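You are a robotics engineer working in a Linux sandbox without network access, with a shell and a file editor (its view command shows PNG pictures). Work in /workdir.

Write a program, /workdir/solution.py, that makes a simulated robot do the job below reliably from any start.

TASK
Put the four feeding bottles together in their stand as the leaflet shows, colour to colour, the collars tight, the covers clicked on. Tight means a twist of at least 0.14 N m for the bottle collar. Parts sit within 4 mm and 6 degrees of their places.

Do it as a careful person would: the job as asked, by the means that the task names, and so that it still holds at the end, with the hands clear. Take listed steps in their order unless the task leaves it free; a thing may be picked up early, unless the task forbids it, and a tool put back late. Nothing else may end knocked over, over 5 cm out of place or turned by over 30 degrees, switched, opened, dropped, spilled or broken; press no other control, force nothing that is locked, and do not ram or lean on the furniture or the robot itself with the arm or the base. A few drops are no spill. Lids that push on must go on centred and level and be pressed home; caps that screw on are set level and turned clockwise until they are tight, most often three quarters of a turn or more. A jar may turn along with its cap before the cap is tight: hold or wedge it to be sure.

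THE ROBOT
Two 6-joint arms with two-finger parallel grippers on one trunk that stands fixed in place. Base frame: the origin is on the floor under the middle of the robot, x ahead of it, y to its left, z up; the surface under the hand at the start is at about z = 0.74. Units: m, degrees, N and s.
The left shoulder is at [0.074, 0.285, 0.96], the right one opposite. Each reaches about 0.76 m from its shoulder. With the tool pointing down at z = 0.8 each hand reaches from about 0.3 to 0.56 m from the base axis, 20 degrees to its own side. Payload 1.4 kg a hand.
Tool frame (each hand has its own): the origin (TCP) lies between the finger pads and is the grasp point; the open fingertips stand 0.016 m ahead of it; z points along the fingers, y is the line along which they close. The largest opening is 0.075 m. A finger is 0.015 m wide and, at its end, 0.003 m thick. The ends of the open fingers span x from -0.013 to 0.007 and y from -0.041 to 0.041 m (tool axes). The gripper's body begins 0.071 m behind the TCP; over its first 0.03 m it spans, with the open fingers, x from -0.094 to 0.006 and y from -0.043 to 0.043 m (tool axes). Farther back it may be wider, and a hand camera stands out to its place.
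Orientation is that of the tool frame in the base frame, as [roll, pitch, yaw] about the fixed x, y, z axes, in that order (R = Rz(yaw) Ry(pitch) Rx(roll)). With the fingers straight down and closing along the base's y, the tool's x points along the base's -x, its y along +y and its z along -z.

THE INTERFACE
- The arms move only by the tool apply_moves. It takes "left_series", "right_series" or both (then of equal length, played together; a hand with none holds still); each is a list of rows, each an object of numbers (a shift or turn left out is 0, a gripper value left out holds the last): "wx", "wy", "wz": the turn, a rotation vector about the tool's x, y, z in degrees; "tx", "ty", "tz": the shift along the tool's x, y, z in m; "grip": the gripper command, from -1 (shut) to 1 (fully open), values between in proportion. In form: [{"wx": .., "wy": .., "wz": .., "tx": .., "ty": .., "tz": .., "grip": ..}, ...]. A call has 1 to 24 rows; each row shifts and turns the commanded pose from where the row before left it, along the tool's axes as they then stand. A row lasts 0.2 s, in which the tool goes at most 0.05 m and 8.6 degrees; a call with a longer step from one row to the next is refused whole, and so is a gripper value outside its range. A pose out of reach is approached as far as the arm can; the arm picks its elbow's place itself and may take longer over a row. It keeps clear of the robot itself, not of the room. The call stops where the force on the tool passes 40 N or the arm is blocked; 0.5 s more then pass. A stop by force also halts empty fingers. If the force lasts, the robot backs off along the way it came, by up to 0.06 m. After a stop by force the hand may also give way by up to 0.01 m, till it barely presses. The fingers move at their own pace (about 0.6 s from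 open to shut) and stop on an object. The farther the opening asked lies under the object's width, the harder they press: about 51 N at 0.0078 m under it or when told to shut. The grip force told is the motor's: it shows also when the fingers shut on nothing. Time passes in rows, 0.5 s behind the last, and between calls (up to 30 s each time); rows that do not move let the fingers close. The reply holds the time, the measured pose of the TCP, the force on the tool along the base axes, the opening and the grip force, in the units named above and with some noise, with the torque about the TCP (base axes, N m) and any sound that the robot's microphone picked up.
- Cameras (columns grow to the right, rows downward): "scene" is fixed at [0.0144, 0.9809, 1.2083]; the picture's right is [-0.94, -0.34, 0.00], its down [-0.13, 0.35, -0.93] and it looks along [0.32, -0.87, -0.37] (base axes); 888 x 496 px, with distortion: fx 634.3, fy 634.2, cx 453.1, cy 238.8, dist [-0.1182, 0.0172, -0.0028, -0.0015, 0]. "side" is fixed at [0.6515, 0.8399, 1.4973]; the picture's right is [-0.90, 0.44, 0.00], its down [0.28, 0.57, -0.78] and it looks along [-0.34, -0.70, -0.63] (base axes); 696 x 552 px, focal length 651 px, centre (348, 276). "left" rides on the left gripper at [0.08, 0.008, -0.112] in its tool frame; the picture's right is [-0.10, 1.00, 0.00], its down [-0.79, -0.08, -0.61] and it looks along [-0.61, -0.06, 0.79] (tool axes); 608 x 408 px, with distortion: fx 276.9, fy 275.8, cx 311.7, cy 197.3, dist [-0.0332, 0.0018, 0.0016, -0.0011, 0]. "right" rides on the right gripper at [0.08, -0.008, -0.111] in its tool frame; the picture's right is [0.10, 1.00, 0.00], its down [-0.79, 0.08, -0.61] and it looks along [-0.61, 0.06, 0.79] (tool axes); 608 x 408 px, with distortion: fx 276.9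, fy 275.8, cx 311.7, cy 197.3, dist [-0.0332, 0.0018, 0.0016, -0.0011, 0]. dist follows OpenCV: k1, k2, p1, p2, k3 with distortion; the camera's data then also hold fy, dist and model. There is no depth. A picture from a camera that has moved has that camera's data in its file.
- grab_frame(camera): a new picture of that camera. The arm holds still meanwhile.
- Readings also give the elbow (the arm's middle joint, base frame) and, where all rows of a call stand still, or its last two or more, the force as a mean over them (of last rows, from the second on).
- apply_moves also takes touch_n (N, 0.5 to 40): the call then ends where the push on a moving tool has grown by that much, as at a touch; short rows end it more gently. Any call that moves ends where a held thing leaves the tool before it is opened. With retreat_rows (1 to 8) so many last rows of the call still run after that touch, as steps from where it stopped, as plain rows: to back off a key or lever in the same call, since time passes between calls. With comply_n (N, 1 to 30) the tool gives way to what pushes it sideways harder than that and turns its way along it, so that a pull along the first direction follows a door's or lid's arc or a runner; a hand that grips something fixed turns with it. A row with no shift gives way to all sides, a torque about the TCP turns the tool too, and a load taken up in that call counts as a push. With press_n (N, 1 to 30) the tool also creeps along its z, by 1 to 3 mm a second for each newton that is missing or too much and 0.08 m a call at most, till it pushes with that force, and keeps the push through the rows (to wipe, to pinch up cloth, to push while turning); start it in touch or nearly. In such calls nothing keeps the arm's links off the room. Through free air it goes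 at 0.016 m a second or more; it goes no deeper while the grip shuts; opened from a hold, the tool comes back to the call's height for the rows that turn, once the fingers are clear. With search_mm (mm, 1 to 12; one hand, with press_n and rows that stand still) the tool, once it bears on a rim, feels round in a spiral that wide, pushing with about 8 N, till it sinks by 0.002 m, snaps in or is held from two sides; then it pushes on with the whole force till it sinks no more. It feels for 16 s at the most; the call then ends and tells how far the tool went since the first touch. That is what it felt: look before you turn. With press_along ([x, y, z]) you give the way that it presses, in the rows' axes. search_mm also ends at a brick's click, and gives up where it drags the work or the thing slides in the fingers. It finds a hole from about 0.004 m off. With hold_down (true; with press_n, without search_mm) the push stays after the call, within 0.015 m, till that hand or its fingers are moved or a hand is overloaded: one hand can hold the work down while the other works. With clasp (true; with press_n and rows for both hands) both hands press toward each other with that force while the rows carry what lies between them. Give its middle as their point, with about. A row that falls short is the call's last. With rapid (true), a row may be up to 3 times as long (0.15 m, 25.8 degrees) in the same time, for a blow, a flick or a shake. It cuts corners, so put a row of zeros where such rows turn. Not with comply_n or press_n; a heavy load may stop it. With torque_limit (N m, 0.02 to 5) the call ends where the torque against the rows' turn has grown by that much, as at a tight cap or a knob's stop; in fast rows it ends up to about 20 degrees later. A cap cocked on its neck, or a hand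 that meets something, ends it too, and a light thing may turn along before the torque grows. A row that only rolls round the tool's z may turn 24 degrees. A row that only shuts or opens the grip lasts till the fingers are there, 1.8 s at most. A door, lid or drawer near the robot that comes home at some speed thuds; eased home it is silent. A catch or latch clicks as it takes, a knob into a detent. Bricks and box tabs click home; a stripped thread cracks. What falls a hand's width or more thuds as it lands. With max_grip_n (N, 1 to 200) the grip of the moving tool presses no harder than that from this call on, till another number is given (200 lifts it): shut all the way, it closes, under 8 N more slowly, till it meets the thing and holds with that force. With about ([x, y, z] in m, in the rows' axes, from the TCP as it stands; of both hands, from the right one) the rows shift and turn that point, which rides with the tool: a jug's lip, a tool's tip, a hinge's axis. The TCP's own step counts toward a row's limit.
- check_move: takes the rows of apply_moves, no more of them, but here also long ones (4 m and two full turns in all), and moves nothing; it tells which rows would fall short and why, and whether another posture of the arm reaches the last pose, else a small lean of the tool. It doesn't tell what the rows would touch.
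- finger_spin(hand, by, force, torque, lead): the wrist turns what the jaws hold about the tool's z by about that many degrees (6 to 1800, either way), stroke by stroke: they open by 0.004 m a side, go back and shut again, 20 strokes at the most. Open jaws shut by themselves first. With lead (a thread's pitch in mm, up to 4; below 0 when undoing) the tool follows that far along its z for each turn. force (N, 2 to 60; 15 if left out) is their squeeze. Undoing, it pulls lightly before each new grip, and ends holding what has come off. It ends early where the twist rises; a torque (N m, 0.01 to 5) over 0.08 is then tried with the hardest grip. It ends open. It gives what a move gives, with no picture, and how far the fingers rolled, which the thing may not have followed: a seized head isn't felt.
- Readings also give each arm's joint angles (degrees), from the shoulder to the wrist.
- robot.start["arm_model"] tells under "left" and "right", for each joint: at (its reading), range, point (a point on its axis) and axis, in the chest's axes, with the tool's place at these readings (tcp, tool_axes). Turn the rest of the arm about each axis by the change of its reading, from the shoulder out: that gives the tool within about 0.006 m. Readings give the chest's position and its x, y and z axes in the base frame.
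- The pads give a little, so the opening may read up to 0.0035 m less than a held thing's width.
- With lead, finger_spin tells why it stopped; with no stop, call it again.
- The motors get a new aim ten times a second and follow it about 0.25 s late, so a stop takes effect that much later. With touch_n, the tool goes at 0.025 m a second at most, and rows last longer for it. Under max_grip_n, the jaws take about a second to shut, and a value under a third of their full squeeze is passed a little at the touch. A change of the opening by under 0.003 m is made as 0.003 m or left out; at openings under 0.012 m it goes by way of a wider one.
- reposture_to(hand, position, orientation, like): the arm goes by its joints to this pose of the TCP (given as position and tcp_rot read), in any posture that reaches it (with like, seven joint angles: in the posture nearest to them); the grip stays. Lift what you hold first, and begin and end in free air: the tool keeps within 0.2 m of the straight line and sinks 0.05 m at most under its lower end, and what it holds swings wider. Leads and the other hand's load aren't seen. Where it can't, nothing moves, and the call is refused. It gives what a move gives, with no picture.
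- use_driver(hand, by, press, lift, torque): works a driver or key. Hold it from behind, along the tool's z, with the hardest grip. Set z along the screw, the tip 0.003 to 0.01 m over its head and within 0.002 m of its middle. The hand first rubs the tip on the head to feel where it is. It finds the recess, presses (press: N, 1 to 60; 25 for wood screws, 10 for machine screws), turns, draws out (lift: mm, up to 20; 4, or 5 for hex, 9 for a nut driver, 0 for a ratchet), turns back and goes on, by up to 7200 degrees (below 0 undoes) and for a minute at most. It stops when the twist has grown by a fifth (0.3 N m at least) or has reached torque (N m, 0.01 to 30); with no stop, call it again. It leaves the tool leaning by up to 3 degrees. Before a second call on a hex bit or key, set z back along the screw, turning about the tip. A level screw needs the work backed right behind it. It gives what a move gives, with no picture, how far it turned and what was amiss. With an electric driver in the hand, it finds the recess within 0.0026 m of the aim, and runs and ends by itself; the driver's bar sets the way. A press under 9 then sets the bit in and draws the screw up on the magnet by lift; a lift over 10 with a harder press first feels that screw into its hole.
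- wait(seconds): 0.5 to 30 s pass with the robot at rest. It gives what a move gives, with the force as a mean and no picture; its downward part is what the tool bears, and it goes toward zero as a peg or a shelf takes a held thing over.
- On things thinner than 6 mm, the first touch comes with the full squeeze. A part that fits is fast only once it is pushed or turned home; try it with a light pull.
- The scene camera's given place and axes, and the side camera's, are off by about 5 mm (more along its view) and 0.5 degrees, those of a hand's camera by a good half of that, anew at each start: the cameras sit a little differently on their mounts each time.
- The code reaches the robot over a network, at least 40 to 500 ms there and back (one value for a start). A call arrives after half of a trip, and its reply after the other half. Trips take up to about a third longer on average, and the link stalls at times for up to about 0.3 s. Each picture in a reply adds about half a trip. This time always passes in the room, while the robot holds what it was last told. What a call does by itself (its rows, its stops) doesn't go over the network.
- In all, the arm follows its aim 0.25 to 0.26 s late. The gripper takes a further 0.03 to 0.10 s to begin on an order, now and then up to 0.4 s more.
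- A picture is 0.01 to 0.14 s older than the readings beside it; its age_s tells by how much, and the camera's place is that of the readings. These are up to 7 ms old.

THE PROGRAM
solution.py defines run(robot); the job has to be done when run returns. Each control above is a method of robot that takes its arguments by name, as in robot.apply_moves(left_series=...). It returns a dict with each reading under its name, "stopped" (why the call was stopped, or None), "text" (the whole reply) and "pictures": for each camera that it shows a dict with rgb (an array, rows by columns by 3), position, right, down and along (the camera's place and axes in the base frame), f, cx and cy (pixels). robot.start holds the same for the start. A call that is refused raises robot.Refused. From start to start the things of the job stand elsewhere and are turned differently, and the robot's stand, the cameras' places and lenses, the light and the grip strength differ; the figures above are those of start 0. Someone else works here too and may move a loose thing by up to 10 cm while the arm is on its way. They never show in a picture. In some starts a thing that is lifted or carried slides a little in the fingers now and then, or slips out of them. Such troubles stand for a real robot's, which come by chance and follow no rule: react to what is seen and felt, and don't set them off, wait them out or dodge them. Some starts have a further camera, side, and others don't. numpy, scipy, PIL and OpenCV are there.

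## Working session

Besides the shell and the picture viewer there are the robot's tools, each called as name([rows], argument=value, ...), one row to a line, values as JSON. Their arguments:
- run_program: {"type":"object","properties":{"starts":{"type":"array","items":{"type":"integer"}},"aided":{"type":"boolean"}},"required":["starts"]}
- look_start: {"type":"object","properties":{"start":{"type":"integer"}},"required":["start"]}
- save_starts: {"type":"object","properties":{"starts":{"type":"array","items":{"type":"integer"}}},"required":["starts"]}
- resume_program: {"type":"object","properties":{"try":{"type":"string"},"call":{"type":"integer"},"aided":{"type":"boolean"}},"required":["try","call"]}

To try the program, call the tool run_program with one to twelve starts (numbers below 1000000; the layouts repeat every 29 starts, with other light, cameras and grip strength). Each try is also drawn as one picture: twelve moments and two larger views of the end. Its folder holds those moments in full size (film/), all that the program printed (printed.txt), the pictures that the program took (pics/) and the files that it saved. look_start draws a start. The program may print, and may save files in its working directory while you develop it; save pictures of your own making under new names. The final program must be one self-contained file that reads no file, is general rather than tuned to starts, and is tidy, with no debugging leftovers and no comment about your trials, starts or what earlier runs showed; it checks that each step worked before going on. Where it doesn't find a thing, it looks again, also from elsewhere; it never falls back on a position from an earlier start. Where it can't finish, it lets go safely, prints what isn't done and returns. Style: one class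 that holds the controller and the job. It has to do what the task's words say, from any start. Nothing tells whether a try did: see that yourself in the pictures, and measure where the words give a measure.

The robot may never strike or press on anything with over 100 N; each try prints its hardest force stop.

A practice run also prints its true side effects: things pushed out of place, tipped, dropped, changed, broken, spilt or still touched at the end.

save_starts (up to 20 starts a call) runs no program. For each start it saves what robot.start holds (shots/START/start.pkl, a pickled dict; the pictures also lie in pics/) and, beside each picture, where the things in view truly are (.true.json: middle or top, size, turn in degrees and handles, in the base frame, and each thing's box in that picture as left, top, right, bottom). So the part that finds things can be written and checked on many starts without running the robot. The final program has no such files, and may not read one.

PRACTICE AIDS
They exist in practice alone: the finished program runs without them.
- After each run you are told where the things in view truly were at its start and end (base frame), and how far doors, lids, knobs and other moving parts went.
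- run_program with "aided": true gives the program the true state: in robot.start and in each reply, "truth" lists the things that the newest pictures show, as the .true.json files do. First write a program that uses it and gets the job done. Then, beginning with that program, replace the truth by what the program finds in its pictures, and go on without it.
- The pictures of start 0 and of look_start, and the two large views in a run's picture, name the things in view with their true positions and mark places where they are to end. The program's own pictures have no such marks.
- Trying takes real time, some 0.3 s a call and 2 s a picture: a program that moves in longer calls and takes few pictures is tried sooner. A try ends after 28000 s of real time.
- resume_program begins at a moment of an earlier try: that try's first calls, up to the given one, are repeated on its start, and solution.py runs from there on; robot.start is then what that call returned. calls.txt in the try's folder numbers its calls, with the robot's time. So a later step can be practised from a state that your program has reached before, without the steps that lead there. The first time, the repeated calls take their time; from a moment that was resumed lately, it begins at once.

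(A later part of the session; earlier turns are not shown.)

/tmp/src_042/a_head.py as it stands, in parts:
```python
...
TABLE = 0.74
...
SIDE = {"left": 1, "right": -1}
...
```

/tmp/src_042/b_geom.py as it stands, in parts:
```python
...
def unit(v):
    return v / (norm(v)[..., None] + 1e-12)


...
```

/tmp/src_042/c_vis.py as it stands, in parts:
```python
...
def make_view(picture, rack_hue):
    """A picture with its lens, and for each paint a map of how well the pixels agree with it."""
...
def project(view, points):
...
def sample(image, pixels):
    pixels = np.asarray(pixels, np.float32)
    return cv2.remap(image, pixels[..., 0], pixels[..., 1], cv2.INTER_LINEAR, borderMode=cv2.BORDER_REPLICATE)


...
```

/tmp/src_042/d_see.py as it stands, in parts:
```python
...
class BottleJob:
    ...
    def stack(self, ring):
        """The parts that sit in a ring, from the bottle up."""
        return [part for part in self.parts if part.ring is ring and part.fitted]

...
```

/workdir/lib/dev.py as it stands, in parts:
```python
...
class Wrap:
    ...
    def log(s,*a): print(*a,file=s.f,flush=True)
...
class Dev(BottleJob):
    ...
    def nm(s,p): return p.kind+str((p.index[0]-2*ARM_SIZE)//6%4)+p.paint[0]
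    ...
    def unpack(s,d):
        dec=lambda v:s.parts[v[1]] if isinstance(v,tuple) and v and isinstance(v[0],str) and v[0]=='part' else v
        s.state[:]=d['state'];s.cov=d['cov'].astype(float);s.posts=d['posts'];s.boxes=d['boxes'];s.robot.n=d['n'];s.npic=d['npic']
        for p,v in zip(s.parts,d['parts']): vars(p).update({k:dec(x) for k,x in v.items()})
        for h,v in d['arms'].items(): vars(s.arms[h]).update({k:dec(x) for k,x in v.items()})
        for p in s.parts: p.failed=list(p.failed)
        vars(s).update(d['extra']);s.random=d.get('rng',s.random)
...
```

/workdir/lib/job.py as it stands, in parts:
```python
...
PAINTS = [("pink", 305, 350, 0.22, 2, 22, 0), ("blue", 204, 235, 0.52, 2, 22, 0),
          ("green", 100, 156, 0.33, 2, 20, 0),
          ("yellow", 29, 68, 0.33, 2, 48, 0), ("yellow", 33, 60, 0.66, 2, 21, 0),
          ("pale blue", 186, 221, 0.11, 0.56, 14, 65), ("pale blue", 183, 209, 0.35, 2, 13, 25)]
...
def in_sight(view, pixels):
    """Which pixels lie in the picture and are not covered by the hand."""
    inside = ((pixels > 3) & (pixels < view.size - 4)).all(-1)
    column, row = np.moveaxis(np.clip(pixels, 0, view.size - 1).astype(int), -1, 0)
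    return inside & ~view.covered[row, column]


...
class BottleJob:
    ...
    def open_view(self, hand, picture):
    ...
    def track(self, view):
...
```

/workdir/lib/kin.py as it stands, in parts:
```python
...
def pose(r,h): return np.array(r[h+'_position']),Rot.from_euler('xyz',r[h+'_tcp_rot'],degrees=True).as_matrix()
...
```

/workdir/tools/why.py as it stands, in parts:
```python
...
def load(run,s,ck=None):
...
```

View /workdir/v/a.jpg

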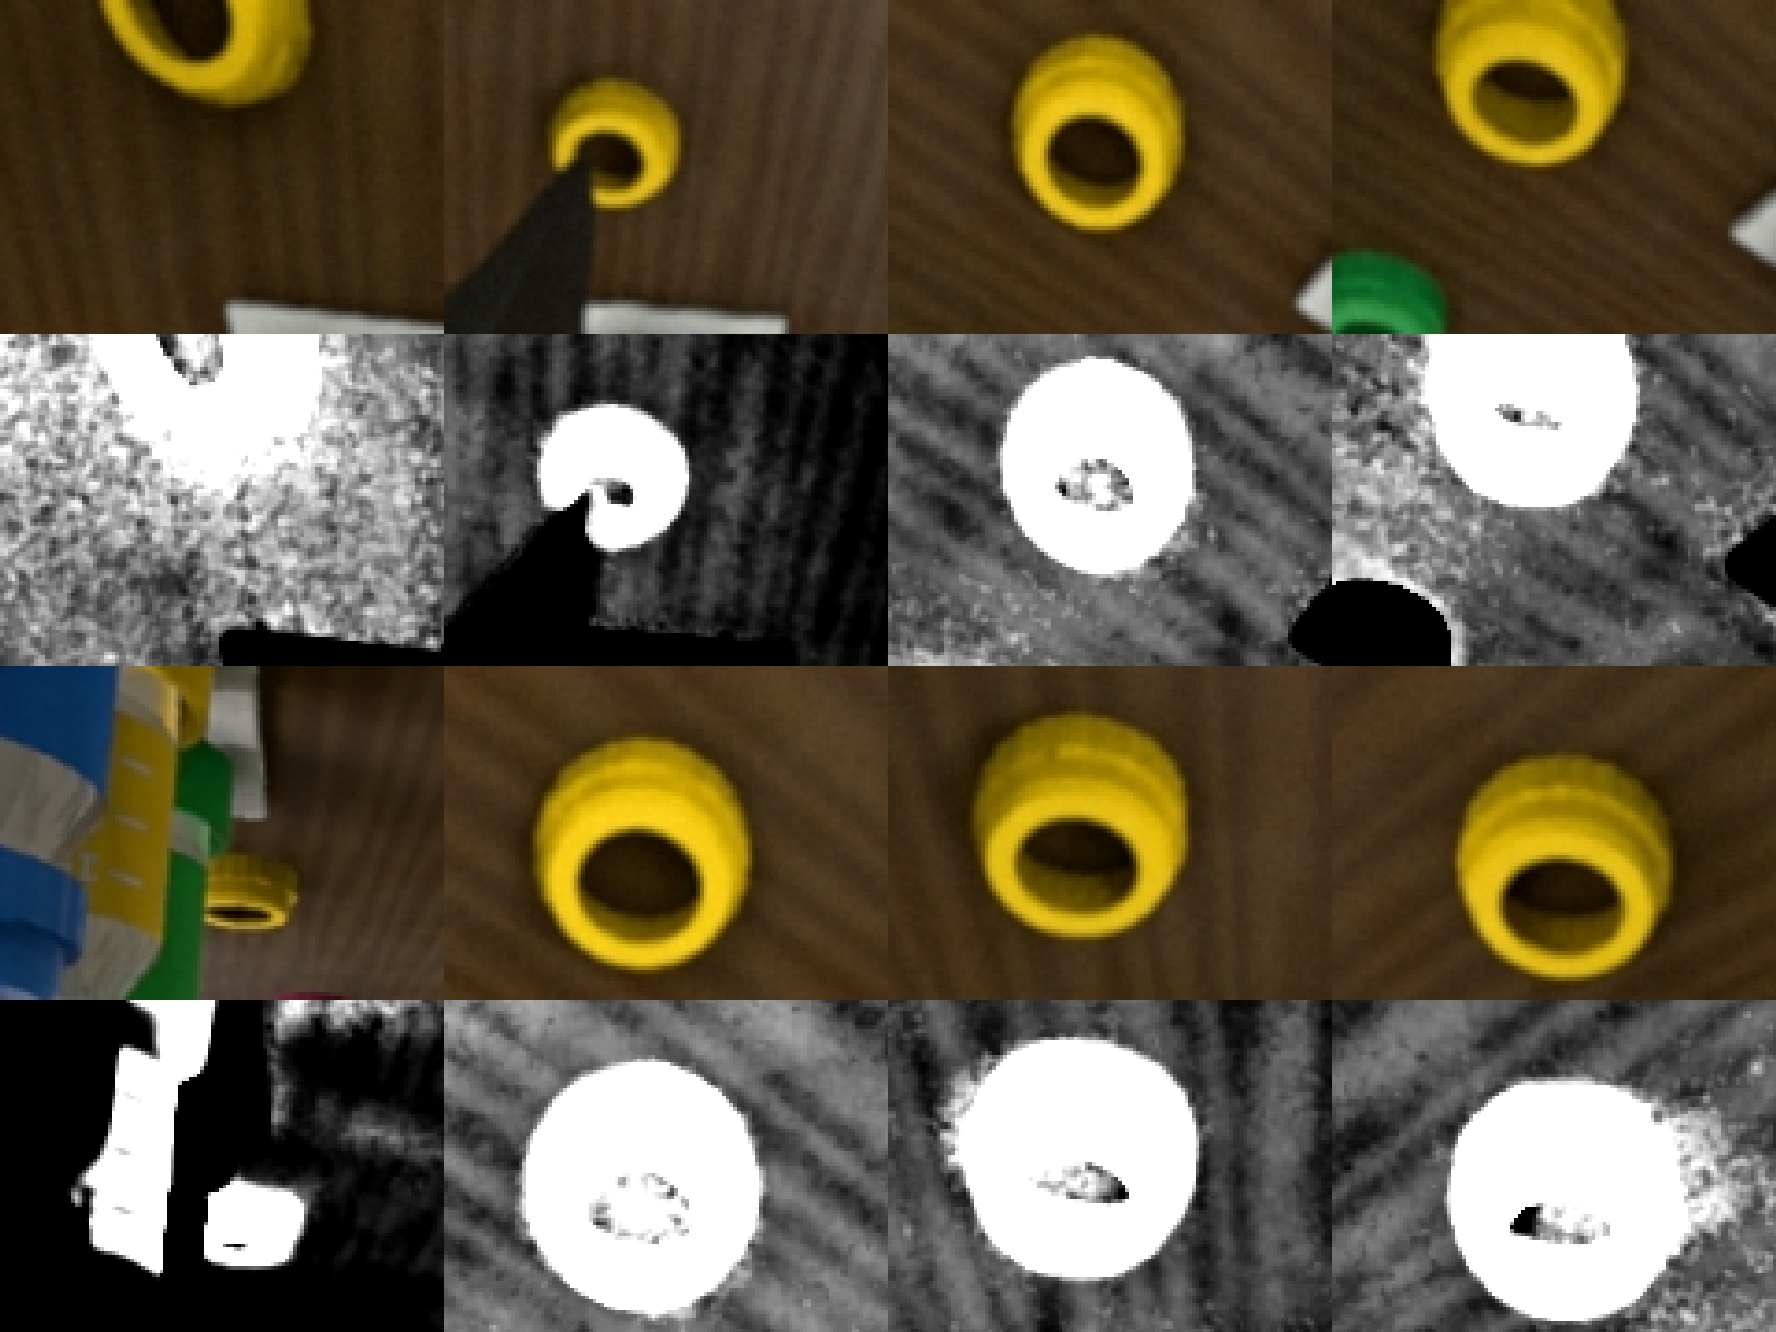

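```bash
cd /workdir; df -h /workdir | tail -1; ls -d runs/*/d | wc -l; for d in runs/*/d; do [ -f $d/023.pkl ] && echo ${d#runs/} ; done | sed 's#/d##' | awk -F_start '{a[$2]=$0} END{for(k in a) print a[k]}' | sort > /tmp/surveys.txt; wc -l /tmp/surveys.txt; ls shots | wc -l; ls tools lib; cat tools/redo.py | head -30
cat > /tmp/cast.py <<'E'
import sys;sys.path.insert(0,'/workdir/tools')
from why import *
grid=np.stack(np.meshgrid(np.arange(.22,.62,.005),np.arange(-.55,.55,.005),TABLE,indexing='ij'),-1)[:,:,0]
def hsv(c): return cv2.cvtColor(np.float32(c)[None,None],cv2.COLOR_RGB2HSV)[0,0]
out={}
for d in open('/tmp/surveys.txt').read().split():
    R={h:[] for h in SIDE}
    for n in range(24):
        try: p=pickle.load(open(f'/workdir/runs/{d}/d/%03d.pkl'%n,'rb'))
        except Exception: continue
        v=make_view(p['pic'],0);px=project(v,grid);ray=unit(grid-v.pose[:3,3])
        ok=(px>3).all(-1)&(px[...,0]<604)&(px[...,1]<170)&(ray@v.pose[:3,2]>.5)
        if ok.sum()<300: continue
        tab=np.median(sample(v.rgb,px)[ok],0);fp=(sample(v.paint['yellow'],px)[ok])
        body=v.rgb[335:400,230:380].reshape(-1,3).mean(0)
        rgb=v.rgb.reshape(-1,3);mx=rgb.max(1);w=rgb[(mx>np.percentile(mx,90))&((mx-rgb.min(1))<.3*mx)&(mx<250)]
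        R[p['cam']].append(np.r_[tab,body,np.median(w,0) if len(w)>50 else [np.nan]*3,np.median(fp),np.percentile(fp,80)])
    for h in SIDE:
        if R[h]: out[d,h]=np.array(R[h])
pickle.dump(out,open('/tmp/cast.pkl','wb'))
rows=[]
for k,a in out.items():
    m=np.nanmedian(a,0);L=lambda c:np.log(c[...,[0,2]]/c[...,1:2])
    rows.append((m[10],k,m,[np.nanstd(L(a[:,i:i+3]),0) for i in (0,3,6)]))
rows.sort(key=lambda r:-r[0]*1000-hsv(r[2][:3])[0])
for r in rows[:12]+rows[len(rows)//2:][:3]+rows[-8:]:
    m=r[2];print(r[1][0][:12],r[1][1][0],'fp %.2f/%.2f'%(m[9],m[10]),'tab',m[:3].round(),'h%.0f s%.2f'%tuple(hsv(m[:3])[:2]),*[(100*L(m[i:i+3])).round() for i in (0,3,6)],'body %.0f white %.0f'%(m[4],m[7]),'sd',*[(100*s).round(1) for s in r[3]])
M=np.array([r[2] for r in rows]);X=np.c_[L(M[:,0:3]),L(M[:,3:6]),L(M[:,6:9])];print(len(M),X.mean(0),X.std(0));print(np.corrcoef(X.T).round(2))
E
python3 /tmp/cast.py
```

```text
/dev/vda        252G   21G   61G  26% /
114
70 /tmp/surveys.txt
29
lib:
__pycache__
dev.py
devtools.py
exp.py
job.py
kin.py
mot.py
vis.py

tools:
__pycache__
bl.py
bl2.py
bl3.py
build.sh
bundle.py
calib.py
col.py
desc.py
dm.py
drop.py
dry.py
ed.py
edges.py
ends.py
ev.py
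fix.py
flip.py
flip2.py
full.py
geo.py
holds.py
idt.py
kerr.py
kerr2.py
kerr3.py
lg.sh
mont.py
near.py
plot.py
raw.py
redo.py
redo_43.txt
redo_44.txt
redo_48.txt
redo_56.txt
replay.py
stiff.py
surv.py
survey_only.py
top.py
tr.py
truth.py
up.py
wedge.py
why.py
why2.py
wl.py
import sys;sys.path.insert(0,'/workdir/lib')
from dev import *
def run(robot):
    run_,ck,name=open('/workdir/tools/redo_%d.txt'%startno()).read().split()
    J=resumed(robot,'/workdir/runs/%s_start%d/ck_%s.pkl'%(run_,startno(),ck));J.cap=1e9
    p=[p for p in J.parts if J.nm(p)==name][0];p.setbacks=0
    J.next_part=lambda:None if p.done or p.setbacks>5 else p
    guarded(J,J.work);J.log('END',p.done,[(t['name'],np.round(t['centre'],3),t['tilt']) for t in J.robot.truth if KN.get(t['name'])==p.kind]);print('done',p.done)
025_start14 r fp 0.07/0.34 tab [109.  87.  65.] h30 s0.41 [ 22. -30.] [ 4. -2.] [-3. -1.] body 51 white 241 sd [3.3 6.1] [1.2 1.3] [0.6 0.3]
043_start114 r fp 0.11/0.33 tab [70. 52. 32.] h32 s0.54 [ 30. -48.] [  1. -17.] [ 2. -5.] body 32 white 208 sd [3.5 9.2] [1.7 3. ] [2.8 1.4]
040_start98 l fp 0.00/0.00 tab [55. 47. 49.] h345 s0.15 [16.  4.] [-39.  37.] [-15.  11.] body 24 white 195 sd [11.5  9.4] [4.8 3.9] [2.8 1.8]
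040_start109 r fp 0.05/0.29 tab [65. 47. 27.] h32 s0.59 [ 32. -56.] [ 9. -9.] [ 4. -5.] body 29 white 207 sd [2.6 9.5] [1.3 3. ] [2.8 1.4]
027_start27 r fp 0.04/0.28 tab [77. 58. 35.] h32 s0.54 [ 29. -49.] [ 6. -7.] [ 2. -2.] body 33 white 220 sd [ 2.9 10.9] [1.7 2.8] [2.1 1.8]
029_start70 l fp 0.08/0.27 tab [77. 57. 37.] h30 s0.52 [ 31. -43.] [  4. -13.] [ 4. -6.] body 29 white 214 sd [ 3.8 10.9] [3.  4.7] [2.8 1.7]
040_start109 l fp 0.04/0.26 tab [69. 52. 31.] h32 s0.54 [ 29. -49.] [  9. -13.] [ 3. -3.] body 23 white 206 sd [ 5.7 11.8] [3.3 6.4] [2.7 1.5]
043_start114 l fp 0.06/0.26 tab [64. 47. 27.] h31 s0.57 [ 32. -53.] [  7. -15.] [ 4. -5.] body 23 white 184 sd [4.3 9.4] [2.3 5.6] [2.3 1.3]
029_start54 r fp 0.07/0.26 tab [82. 59. 38.] h29 s0.54 [ 32. -45.] [11. -8.] [ 7. -6.] body 36 white 220 sd [2.5 6.2] [1.8 3.8] [2.6 1.8]
029_start70 r fp 0.07/0.25 tab [70. 50. 29.] h30 s0.59 [ 34. -54.] [  7. -12.] [ 2. -5.] body 24 white 194 sd [2.6 7.5] [2.5 4.3] [2.9 1.3]
029_start54 l fp 0.06/0.25 tab [86. 64. 42.] h29 s0.51 [ 30. -41.] [  8. -14.] [ 5. -5.] body 37 white 218 sd [3.3 7.6] [2.  4.1] [2.6 1.4]
025_start14 l fp 0.03/0.22 tab [88. 70. 48.] h32 s0.46 [ 24. -37.] [ 6. -6.] [ 0. -3.] body 32 white 234 sd [4.  6.1] [2.5 6.4] [2.2 1.2]
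023_start26 r fp 0.00/0.00 tab [63. 50. 37.] h31 s0.42 [ 23. -32.] [-7.  9.] [-5.  3.] body 31 white 216 sd [4.3 8.4] [4.5 4.7] [3.  1.4]
029_start69 r fp 0.00/0.00 tab [83. 62. 43.] h28 s0.47 [ 29. -35.] [12. -2.] [ 3. -4.] body 30 white 216 sd [4.1 8.3] [2.2 2.6] [2.7 1.8]
034_start44 r fp 0.00/0.00 tab [96. 79. 65.] h28 s0.33 [ 19. -21.] [-4. 11.] [-4.  2.] body 43 white 234 sd [2.5 5. ] [1.9 3. ] [2.7 1.6]
040_start94 l fp 0.00/0.00 tab [79. 62. 54.] h19 s0.31 [ 24. -13.] [-9. 17.] [-5.  6.] body 37 white 219 sd [7.5 6.4] [2.2 2. ] [2.4 1.2]
025_start11 l fp 0.00/0.00 tab [69. 51. 43.] h18 s0.38 [ 31. -17.] [-9. 14.] [0. 3.] body 31 white 188 sd [8.2 9.9] [3.2 3.3] [3.1 2. ]
040_start99 r fp 0.00/0.00 tab [68. 52. 45.] h18 s0.34 [ 27. -15.] [-11.  35.] [-8. 11.] body 27 white 203 sd [4.  5.2] [3.7 5. ] [2.9 1.6]
040_start98 r fp 0.00/0.00 tab [68. 57. 52.] h18 s0.23 [18. -8.] [-21.  31.] [-9. 10.] body 28 white 198 sd [4.8 6.4] [5.7 3.1] [3.5 1.6]
029_start64 l fp 0.00/0.00 tab [52. 40. 35.] h18 s0.33 [ 26. -13.] [-15.  35.] [-6.  8.] body 22 white 186 sd [ 7.  12.4] [1.8 6.1] [3.6 1.6]
029_start64 r fp 0.00/0.00 tab [69. 54. 50.] h15 s0.28 [24. -9.] [-8. 35.] [-9. 13.] body 27 white 202 sd [5.  4.7] [3.2 4. ] [3.2 1.8]
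025_start17 r fp 0.00/0.00 tab [87. 76. 72.] h13 s0.17 [14. -4.] [-14.  21.] [-13.  11.] body 43 white 216 sd [3.2 5.7] [1.9 1.5] [2.6 1.2]
040_start99 l fp 0.00/0.00 tab [56. 41. 38.] h10 s0.33 [32. -8.] [-16.  34.] [-6.  9.] body 22 white 200 sd [ 6.3 10.7] [3.2 5. ] [2.7 1.5]
140 [ 0.27 -0.3  -0.01  0.1  -0.    0.01] [0.06 0.11 0.11 0.12 0.04 0.04]
[[ 1.   -0.63  0.65 -0.41  0.74 -0.55]
 [-0.63  1.   -0.67  0.82 -0.7   0.86]
 [ 0.65 -0.67  1.   -0.69  0.77 -0.66]
 [-0.41  0.82 -0.69  1.   -0.63  0.88]
 [ 0.74 -0.7   0.77 -0.63  1.   -0.8 ]
 [-0.55  0.86 -0.66  0.88 -0.8   1.  ]]
```

```bash
cd /workdir; cat > tools/castev.py <<'E'
"""castev.py variant runs... : how well the parts match in the logged pictures"""
import sys;sys.path.insert(0,'/workdir/tools')
from why import *
import job
cv2.setNumThreads(1)
CAST=pickle.load(open('/tmp/cast.pkl','rb'));orig=job.make_view;P0=list(job.PAINTS)
grid=np.stack(np.meshgrid(np.arange(.22,.62,.01),np.arange(-.55,.55,.01),TABLE,indexing='ij'),-1)[:,:,0]
def variant(name,d,cam):
    tab=np.median(CAST[d,cam][:,:3],0)
    job.PAINTS[:]=P0;off=0
    if name=='D':
        h=cv2.cvtColor(np.float32(tab)[None,None],cv2.COLOR_RGB2HSV)[0,0,0];h=h-360*(h>180)
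        job.PAINTS[4]=('yellow',33+float(np.clip(h-26,0,8)),*P0[4][2:])
    if name[0]=='B':
        off=tab[1]*np.exp({'B':[.27,0,-.30],'B2':[.27,0,-.25],'B3':[.29,0,-.25]}[name])-tab
    job.make_view=lambda pic,rh:orig({**pic,'rgb':np.maximum(pic['rgb']+np.float32(off),0)},rh)
for d in sys.argv[2:]:
    run,s=d.split('_start');J=load(run,int(s))
    out={v:[] for v in sys.argv[1].split(',')}
    for f in sorted(glob.glob(f'/workdir/runs/{d}/d/*.pkl'))[10::2]:
        p=pickle.load(open(f,'rb'))
        if not p['job']: continue
        for v in out:
            variant(v,d,p['cam']);J.unpack(p['job']);J.reply=p['r']
            if v[0]=='B':
                for a in J.arms.values(): a.rack_hue=min(getattr(a,'rack_hue',0),getattr(J,'x',180))
            view=J.open_view(p['cam'],p['pic']);J.track(view)
            px=project(view,grid);ok=in_sight(view,px)&(unit(grid-view.pose[:3,3])@view.pose[:3,2]>.5)
            fp={k:float((sample(m,px)[ok]>.5).mean()) if ok.sum()>200 else np.nan for k,m in view.paint.items()}
            out[v].append((f[-7:-4],fp,{J.nm(q):(q.match,q.share,q.shown,bool(q.hand)) for q in J.parts if q.known and q.shown>25 and q.share>.4}))
    pickle.dump(out,open(f'/tmp/castev_{d}_{sys.argv[1]}.pkl','wb'));print(d,flush=True)
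E
export OMP_NUM_THREADS=1
(python3 tools/castev.py 0,D,B,B2 043_start114 029_start70 040_start98 040_start94 > /tmp/a.txt 2>&1 & python3 tools/castev.py 0,D,B,B2 040_start109 029_start54 040_start99 029_start64 > /tmp/b.txt 2>&1; wait); cat /tmp/a.txt /tmp/b.txt | tail -20
cat > /tmp/rep.py <<'E'
import pickle,glob,sys,numpy as np
for f in sorted(glob.glob('/tmp/castev_*_%s.pkl'%sys.argv[1])):
    o=pickle.load(open(f,'rb'));print(f[12:24])
    for v,rows in o.items():
        G={}
        for _,fp,m in rows:
            for n,(a,*r) in m.items():
                k='teat' if n[:4]=='teat' else 'vent' if n[:4]=='vent' else n[-1]
                G.setdefault(k+('H' if r[2] and k in('teat','y','vent') else ''),[]).append(a)
        print('  %-3s'%v,' '.join('%s %.0f/%d'%(k,100*np.mean(a),(np.array(a)<.6).sum()) for k,a in sorted(G.items())),' fp',*['%s %.1f'%(k[0],100*np.nanpercentile([r[1][k] for r in rows],90)) for k in ('yellow','pink','pale blue')])
E
python3 /tmp/rep.py 0,D,B,B2
```

```text
043_start114
029_start70
040_start98
040_start94
040_start109
029_start54
040_start99
029_start64
029_start54_
  0   b 83/9 g 90/3 p 85/6 teat 88/1 teatH 89/0 vent 90/0 ventH 86/0 y 89/0 yH 90/0  fp y 17.6 p 8.5 p 5.2
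  D   b 83/9 g 90/3 p 85/6 teat 88/1 teatH 89/0 vent 90/0 ventH 86/0 y 91/0 yH 90/0  fp y 16.0 p 8.5 p 5.2
  B   b 86/8 g 91/2 p 91/2 teat 90/1 teatH 89/0 vent 91/0 ventH 90/0 y 94/0 yH 85/0  fp y 14.5 p 9.2 p 5.3
  B2  b 86/8 g 91/2 p 92/1 teat 90/3 teatH 89/0 vent 91/1 ventH 90/0 y 95/0 yH 88/0  fp y 14.2 p 9.4 p 5.0
029_start64_
  0   b 88/6 g 83/12 p 89/3 teat 67/44 teatH 85/0 vent 86/3 ventH 92/0 y 85/5 yH 93/0  fp y 10.6 p 9.7 p 11.0
  D   b 88/6 g 83/12 p 89/3 teat 67/44 teatH 85/0 vent 86/3 ventH 92/0 y 85/5 yH 93/0  fp y 10.6 p 9.7 p 11.0
  B   b 86/6 g 83/13 p 89/4 teat 72/29 teatH 85/0 vent 88/3 ventH 91/0 y 84/3 yH 95/0  fp y 12.9 p 9.4 p 8.4
  B2  b 87/6 g 83/13 p 89/3 teat 71/31 teatH 85/0 vent 88/2 ventH 90/0 y 85/4 yH 95/0  fp y 12.3 p 9.5 p 9.7
029_start70_
  0   b 80/9 g 87/5 p 87/4 teat 77/12 teatH 80/0 vent 88/0 ventH 87/0 y 81/7 yH 94/0  fp y 15.2 p 13.3 p 3.2
  D   b 80/9 g 87/5 p 87/4 teat 77/13 teatH 81/0 vent 88/0 ventH 87/0 y 87/3 yH 94/0  fp y 14.2 p 13.4 p 3.2
  B   b 84/6 g 87/5 p 93/0 teat 79/13 teatH 79/0 vent 92/0 ventH 92/0 y 89/2 yH 95/0  fp y 12.4 p 14.3 p 3.2
  B2  b 84/7 g 87/5 p 94/0 teat 79/14 teatH 79/0 vent 92/0 ventH 93/0 y 90/2 yH 95/0  fp y 12.3 p 14.4 p 3.2
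040_start109
  0   b 87/5 g 88/5 p 89/3 teat 86/6 teatH 82/0 vent 82/2 ventH 72/1 y 78/17 yH 83/0  fp y 22.7 p 8.9 p 5.3
  D   b 87/5 g 88/5 p 89/3 teat 89/3 teatH 82/0 vent 82/2 ventH 72/1 y 92/2 yH 78/0  fp y 19.2 p 8.9 p 5.3
  B   b 89/2 g 90/2 p 91/1 teat 88/2 teatH 83/0 vent 83/2 ventH 78/1 y 91/4 yH 70/2  fp y 18.3 p 9.4 p 5.9
  B2  b 90/2 g 90/1 p 91/1 teat 88/3 teatH 80/0 vent 80/4 ventH 79/1 y 92/2 yH 71/2  fp y 18.0 p 9.5 p 5.8
040_start94_
  0   b 87/2 g 88/4 p 93/0 teat 83/8 teatH 87/0 vent 87/3 ventH 94/0 y 92/2 yH 90/0  fp y 18.9 p 9.9 p 6.5
  D   b 87/2 g 88/4 p 93/0 teat 83/8 teatH 87/0 vent 87/3 ventH 94/0 y 92/2 yH 90/0  fp y 18.9 p 9.9 p 6.5
  B   b 84/5 g 84/9 p 91/2 teat 84/2 teatH 87/0 vent 90/0 ventH 92/0 y 90/4 yH 89/0  fp y 20.4 p 9.6 p 4.8
  B2  b 84/5 g 85/8 p 92/0 teat 84/5 teatH 88/0 vent 89/0 ventH 93/0 y 91/3 yH 88/0  fp y 19.6 p 9.8 p 4.6
040_start98_
  0   b 94/1 g 92/2 p 90/5 teat 80/17 teatH 75/2 vent 91/4 ventH 94/0 y 89/2 yH 82/0  fp y 15.2 p 11.8 p 18.5
  D   b 94/1 g 92/2 p 90/5 teat 80/17 teatH 75/2 vent 91/4 ventH 94/0 y 89/2 yH 82/0  fp y 15.2 p 11.8 p 18.5
  B   b 91/2 g 92/0 p 93/1 teat 83/9 teatH 73/2 vent 90/5 ventH 94/0 y 85/7 yH 79/1  fp y 23.9 p 12.2 p 10.8
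  B2  b 92/2 g 93/1 p 94/1 teat 84/11 teatH 75/2 vent 90/4 ventH 94/0 y 87/6 yH 80/1  fp y 19.7 p 12.2 p 12.8
040_start99_
  0   b 83/12 g 91/1 p 93/1 teat 74/20 teatH 84/0 vent 93/1 ventH 95/0 y 91/0 yH 94/0  fp y 13.4 p 15.7 p 5.1
  D   b 83/12 g 91/1 p 93/1 teat 74/20 teatH 84/0 vent 93/1 ventH 95/0 y 91/0 yH 94/0  fp y 13.4 p 15.7 p 5.1
  B   b 82/14 g 92/1 p 93/1 teat 76/15 teatH 86/0 vent 93/1 ventH 95/0 y 88/2 yH 91/0  fp y 16.9 p 15.6 p 6.7
  B2  b 82/13 g 92/2 p 93/1 teat 76/16 teatH 86/0 vent 94/1 ventH 95/0 y 90/1 yH 93/0  fp y 15.2 p 15.6 p 7.3
043_start114
  0   b 87/11 g 92/1 p 92/1 teat 85/8 teatH 88/0 vent 84/6 ventH 88/0 y 72/23 yH 97/0  fp y 17.6 p 8.1 p 3.3
  D   b 87/11 g 92/1 p 92/1 teat 91/3 teatH 86/0 vent 84/6 ventH 88/0 y 85/8 yH 97/0  fp y 12.0 p 8.2 p 3.3
  B   b 89/8 g 94/1 p 94/0 teat 92/3 teatH 88/0 vent 87/3 ventH 86/0 y 85/9 yH 98/0  fp y 10.3 p 8.5 p 3.5
  B2  b 89/8 g 94/1 p 94/0 teat 92/3 teatH 87/0 vent 86/1 ventH 86/0 y 86/8 yH 98/0  fp y 9.8 p 8.4 p 3.5
```

```bash
cd /workdir; ls; cmp solution.py /tmp/solution_042.py && echo same; cmp lib/job.py /tmp/solution_042.py && echo libsame; wc -l src/*.py solution.py; cat src/a_head.py
```

```text
cal1.pkl
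cal2.pkl
cal_0.pkl
cal_3.pkl
cal_8.pkl
lib
pics
runs
shots
solution.py
src
start0
tools
v
same
libsame
   126 src/a_head.py
   210 src/b_geom.py
   176 src/c_vis.py
   388 src/d_see.py
   219 src/e_move.py
   133 src/f_survey.py
   102 src/g_plan.py
   158 src/h_handle.py
   323 src/i_job.py
  1835 solution.py
  3670 total
"""Puts four feeding bottles together in their stand.

Every part is a turned shape. The hand cameras find the parts by colour and outline, and one Kalman
filter keeps their poses together with the errors of the arms' readings. Each part is then picked
up, measured in the fingers, fitted and checked, in the order of the leaflet.
"""
from itertools import product
from types import SimpleNamespace as Record

import cv2
import numpy as np
from scipy.spatial.transform import Rotation

DEG = np.pi / 180
UP = np.array([0.0, 0.0, 1.0])
TABLE = 0.74

# The robot. Joint angles are counted so that both arms have the same equations.
SIDE = {"left": 1, "right": -1}
LINKS = np.array([0.264, 0.2522, 0.0741])
SHOULDER_OFFSET = 0.02
ELBOW_STRAIGHT = 13.76 * DEG
WRIST_TO_TCP = np.array([0.0443, 0.0, 0.166])
JOINT_LOW = np.array([-125, -80, 26, -86, -80, -117]) * DEG
JOINT_HIGH = np.array([125, 110, 165, 87, 80, 117]) * DEG
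JOINT_STIFFNESS = np.array([80, 80, 80, 10, 10, 10])  # N m per radian
JOINT_LAG = np.array([0.14, 0.33, 0.33, 0.28, 0.19, 0.18]) * DEG  # how far friction holds a joint behind its aim
JOINT_GIVE = np.array([0, 0.05, 0.1, 0.5, 1.5, 0]) * DEG  # per N m of the arm's own weight
FULL_GAP = 0.075
PINCH = np.array([0.002, 0.0, 0.009])  # the middle of the fingers' ends
FINGERTIP = np.array([0.002, 0.0, 0.016])
# Cuts through a finger: z, least x, greatest x and thickness, in the tool frame.
FINGER = np.array([[15, -3, 7.5, 2], [8, -7, 7.5, 3], [0, -13, 7.5, 3.5], [-14, -25, 8, 6.5],
                   [-28, -35, 8, 13], [-47, -50, 8, 22], [-62, -92, 8, 23]]) / 1000
# Balls (x, y, z, radius) that fill the gripper's body, the wrist and the camera.
HAND = np.array([[x, y, -85, 17] for x in (-79, -56, -32, -9) for y in (-28, 0, 28)]
                + [[-44, 0, -120, 36], [-44, 0, -160, 36], [5, 0, -140, 14],
                   [30, 0, -135, 12], [55, 0, -130, 12], [85, 0, -118, 23]]) / 1000
# Balls round the camera and the gripper that the robot itself keeps off its trunk.
GUARDS = np.array([[85, 0, -118, 15], [-44, 0, -85, 53]]) / 1000
# Balls that fill the arm: the shares of shoulder, elbow, forearm's end and wrist in their centres, how far they
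# stand out along the axis of the wrist's motor, and their radii.
ARM = np.array([[0, 1, 0, 0, 0, 0.045], [0, 0.67, 0.33, 0, 0, 0.045], [0, 0.33, 0.67, 0, 0, 0.045],
                [0, 0, 1, 0, 0, 0.045], [0, 0, 0.4, 0.6, 0, 0.045], [0, 0, 0, 1, 0.045, 0.035],
                [0, 0, 0, 1, 0.073, 0.037], [0, 0, 0.4, 0.6, 0.068, 0.033]])

# An arm's share of the filter's state, with the spread expected of each entry.
BASE_SHIFT, BASE_TURN, OFFSET, DRIFT = slice(0, 3), slice(3, 6), slice(6, 12), slice(12, 18)
GIVE, MOUNT_SHIFT, MOUNT_TURN = slice(18, 20), slice(20, 23), slice(23, 26)
ARM_SPREAD = np.r_[0.012, 0.005, 0.006, np.array([0.4, 0.8, 0.4, 0.4, 0.6, 0.7, 3.5, 3, 3]) * DEG,
                   np.array([0.05, 0.05, 0.07, 0.12, 0.12, 0.1]) * DEG, 0.3, 0.3,
                   0.003, 0.003, 0.004, np.full(3, 0.3 * DEG)]
ARM_SIZE = len(ARM_SPREAD)

# The parts: profiles (radius, height) in mm, and the circles that show on them.
COLOURS = ("pink", "blue", "yellow", "green")
PROFILES = {kind: np.array([(0, points[0][1])] + points + [(0, points[-1][1])]) / 1000 for kind, points in {
    "ring": [(30.6, 6.5), (31.1, 35.7)],
    "bottle": [(20.4, 0), (25.1, 4.5), (25.3, 39.4), (25.3, 93.5), (17.5, 109), (18.5, 113.2),
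               (17.9, 122.8), (17.3, 123.6)],
    "vent": [(4.4, 0), (4.6, 63), (13.4, 75.3), (13.5, 88.8), (17.1, 89.2), (17.3, 91.4),
             (11.3, 91.8), (7.2, 97.5)],
    "teat": [(16.7, 0), (17.4, 2.1), (14.6, 2.6), (13.6, 14.4), (11.6, 18.9), (10, 21.5), (6.4, 27),
             (5.2, 37.5), (2.4, 40)],
    "collar": [(23.8, 0), (24.1, 10.3), (22.5, 13.9), (20, 21.1)],
    "cover": [(24.7, 0), (24.6, 23.6), (21.6, 37.5), (17, 49.1), (13.7, 50.9)],
}.items()}
RIM, HOLE, LABEL_FOOT, LABEL_TOP = range(4)
LABEL = (0.0394, 0.0935)
CIRCLES = {"collar": [(0.0138, 0.021, HOLE)],
           "bottle": [(0.0253, LABEL[0], LABEL_FOOT), (0.0253, LABEL[1], LABEL_TOP)]}
# Hue from and to, saturation from and to, least chroma, least brightness. Two paints look deeper in the shade.
PAINTS = [("pink", 305, 350, 0.22, 2, 22, 0), ("blue", 204, 235, 0.52, 2, 22, 0),
          ("green", 100, 156, 0.33, 2, 20, 0),
          ("yellow", 29, 68, 0.33, 2, 48, 0), ("yellow", 33, 60, 0.66, 2, 21, 0),
          ("pale blue", 186, 221, 0.11, 0.56, 14, 65), ("pale blue", 183, 209, 0.35, 2, 13, 25)]
PAINTED_MIDDLE = {"ring": 0.022, "bottle": 0.066, "vent": 0.064, "teat": 0.014, "collar": 0.01, "cover": 0.025}
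# How far a part's axis leans from upright when it rests on the table; first the usual way, then on its side.
RESTING_TILTS = {"ring": [0], "bottle": [0, 90], "vent": [82], "teat": [0, 109], "collar": [0, 90, 180],
                 "cover": [0, 92, 180]}
# Cylinders (radius, from height, to height) that enclose each part.
HULLS = {kind: np.array(cylinders) / 1000 for kind, cylinders in {
    "ring": [(31, 0, 36)], "bottle": [(25.3, 0, 102), (20, 102, 124)],
    "vent": [(4.6, 0, 66), (13.5, 68, 97), (17.3, 89, 92)], "teat": [(17.4, 0, 3), (14.5, 3, 20), (8, 20, 40)],
    "collar": [(24, 0, 21)], "cover": [(24.7, 0, 30), (22.5, 30, 51)], "post": [(10, 0, 45)]}.items()}
# Grips: where along the axis, the width there, the opening to come with, and by how much the fingers stop short
# to reach farther. Parts are fitted with the first grip; the others are for moving them out of awkward places.
GRIPS = {kind: [Record(**dict(zip(("height", "width", "opening", "short"), np.divide(grip, 1000)))) for grip in grips]
         for kind, grips in {
    "bottle": [(83, 50, 68, 0), (55, 50, 60, 0), (117, 36, 48, 0)],
    "vent": [(90, 34, 47, 0), (80, 27, 38, 0), (80, 27, 38, 7), (58, 9, 22, 0), (36, 9, 22, 0)],
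    "teat": [(15, 28, 46, 0), (32, 11, 24, 0), (32, 11, 24, 5)],
    "collar": [(11, 48, 64, 0), (11, 48, 56, 0), (10, 47, 58, 7), (9, 46, 58, 13)],
    "cover": [(20, 49, 66, 0), (38, 43, 53, 0), (42, 40, 52, 6), (44, 38, 50, 9)]}.items()}
# How each part is handled, in the leaflet's order: the grip force, the best angle between its axis and the tool,
# the heights to pause at over its seat, the push to set it down with, the height from which it may be let go,
# the seat's height over the bottle's foot, and where along its axis the part rests on the seat.
HANDLING = {kind: Record(**dict(zip("force lean pauses press proud seat rim".split(), row))) for kind, row in {
    "bottle": (30, 15, (0.05, 0.035), 1.5, 0.008, 0.0, 0.0),
    "vent": (20, 65, (0.105, 0.04), 0, 0.018, 0.034, 0.089),
    "teat": (6, 15, (0.035, 0.015), 0, 0.0085, 0.126, 0.0),
    "collar": (25, 10, (0.062, 0.03), 4.5, 0.008, 0.1145, 0.0),
    "cover": (10, 10, (0.06, 0.03), 3, 0.008, 0.122, 0.0)}.items()}
# Shifts in the hand's level axes to try in turn when a part catches on a rim.
NUDGES = np.array([[0, 0, 0], [0, 0, 0], [2, 0, 0], [-2, 0, 0], [0, 2, 0], [0, -2, 0]]) / 1000
SQUASH = {"teat": 0.2, "cover": 0.055}  # how much narrower these get in the fingers
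TIGHT_SEAT = 0.111
TIGHT_TORQUE = 0.25
WEDGE = 9 * DEG
MOST_SETBACKS = 9
MOST_KNOCKS = 6
LEANS = np.r_[-180:180:5, 42.5:70:5] * DEG
SPINS = np.arange(0, 360, 10) * DEG
STANDOFF = 0.065

# The left hand's views of the table, mirrored for the right: x and y looked at, azimuth, tilt, distance.
SURVEY = [(0.42, 0.05, -70, 5, 0.39), (0.40, -0.10, -75, 20, 0.42), (0.26, 0.12, -90, 0, 0.38),
          (0.40, 0.30, -90, 0, 0.39), (0.56, 0.15, -25, 25, 0.42), (0.62, 0.10, -30, 42, 0.48),
          (0.58, 0.42, 10, 22, 0.42), (0.34, 0.42, 25, 0, 0.39), (0.40, 0.58, 85, 15, 0.42),
          (0.40, 0.36, 90, 5, 0.39), (0.36, 0.22, 55, 2, 0.37), (0.33, -0.02, -95, 32, 0.42)]
# The fixtures: half the length and half the depth of their footprints.
STAND, RACK, LEAFLET = (0.18, 0.044), (0.118, 0.028), (0.21, 0.03)
PLATE = 0.008
DETOUR = 1.5
RESTING_COST = 0.8
TIGHT_SPOT = 20  # the cost of a pose in which the hand may brush something
```

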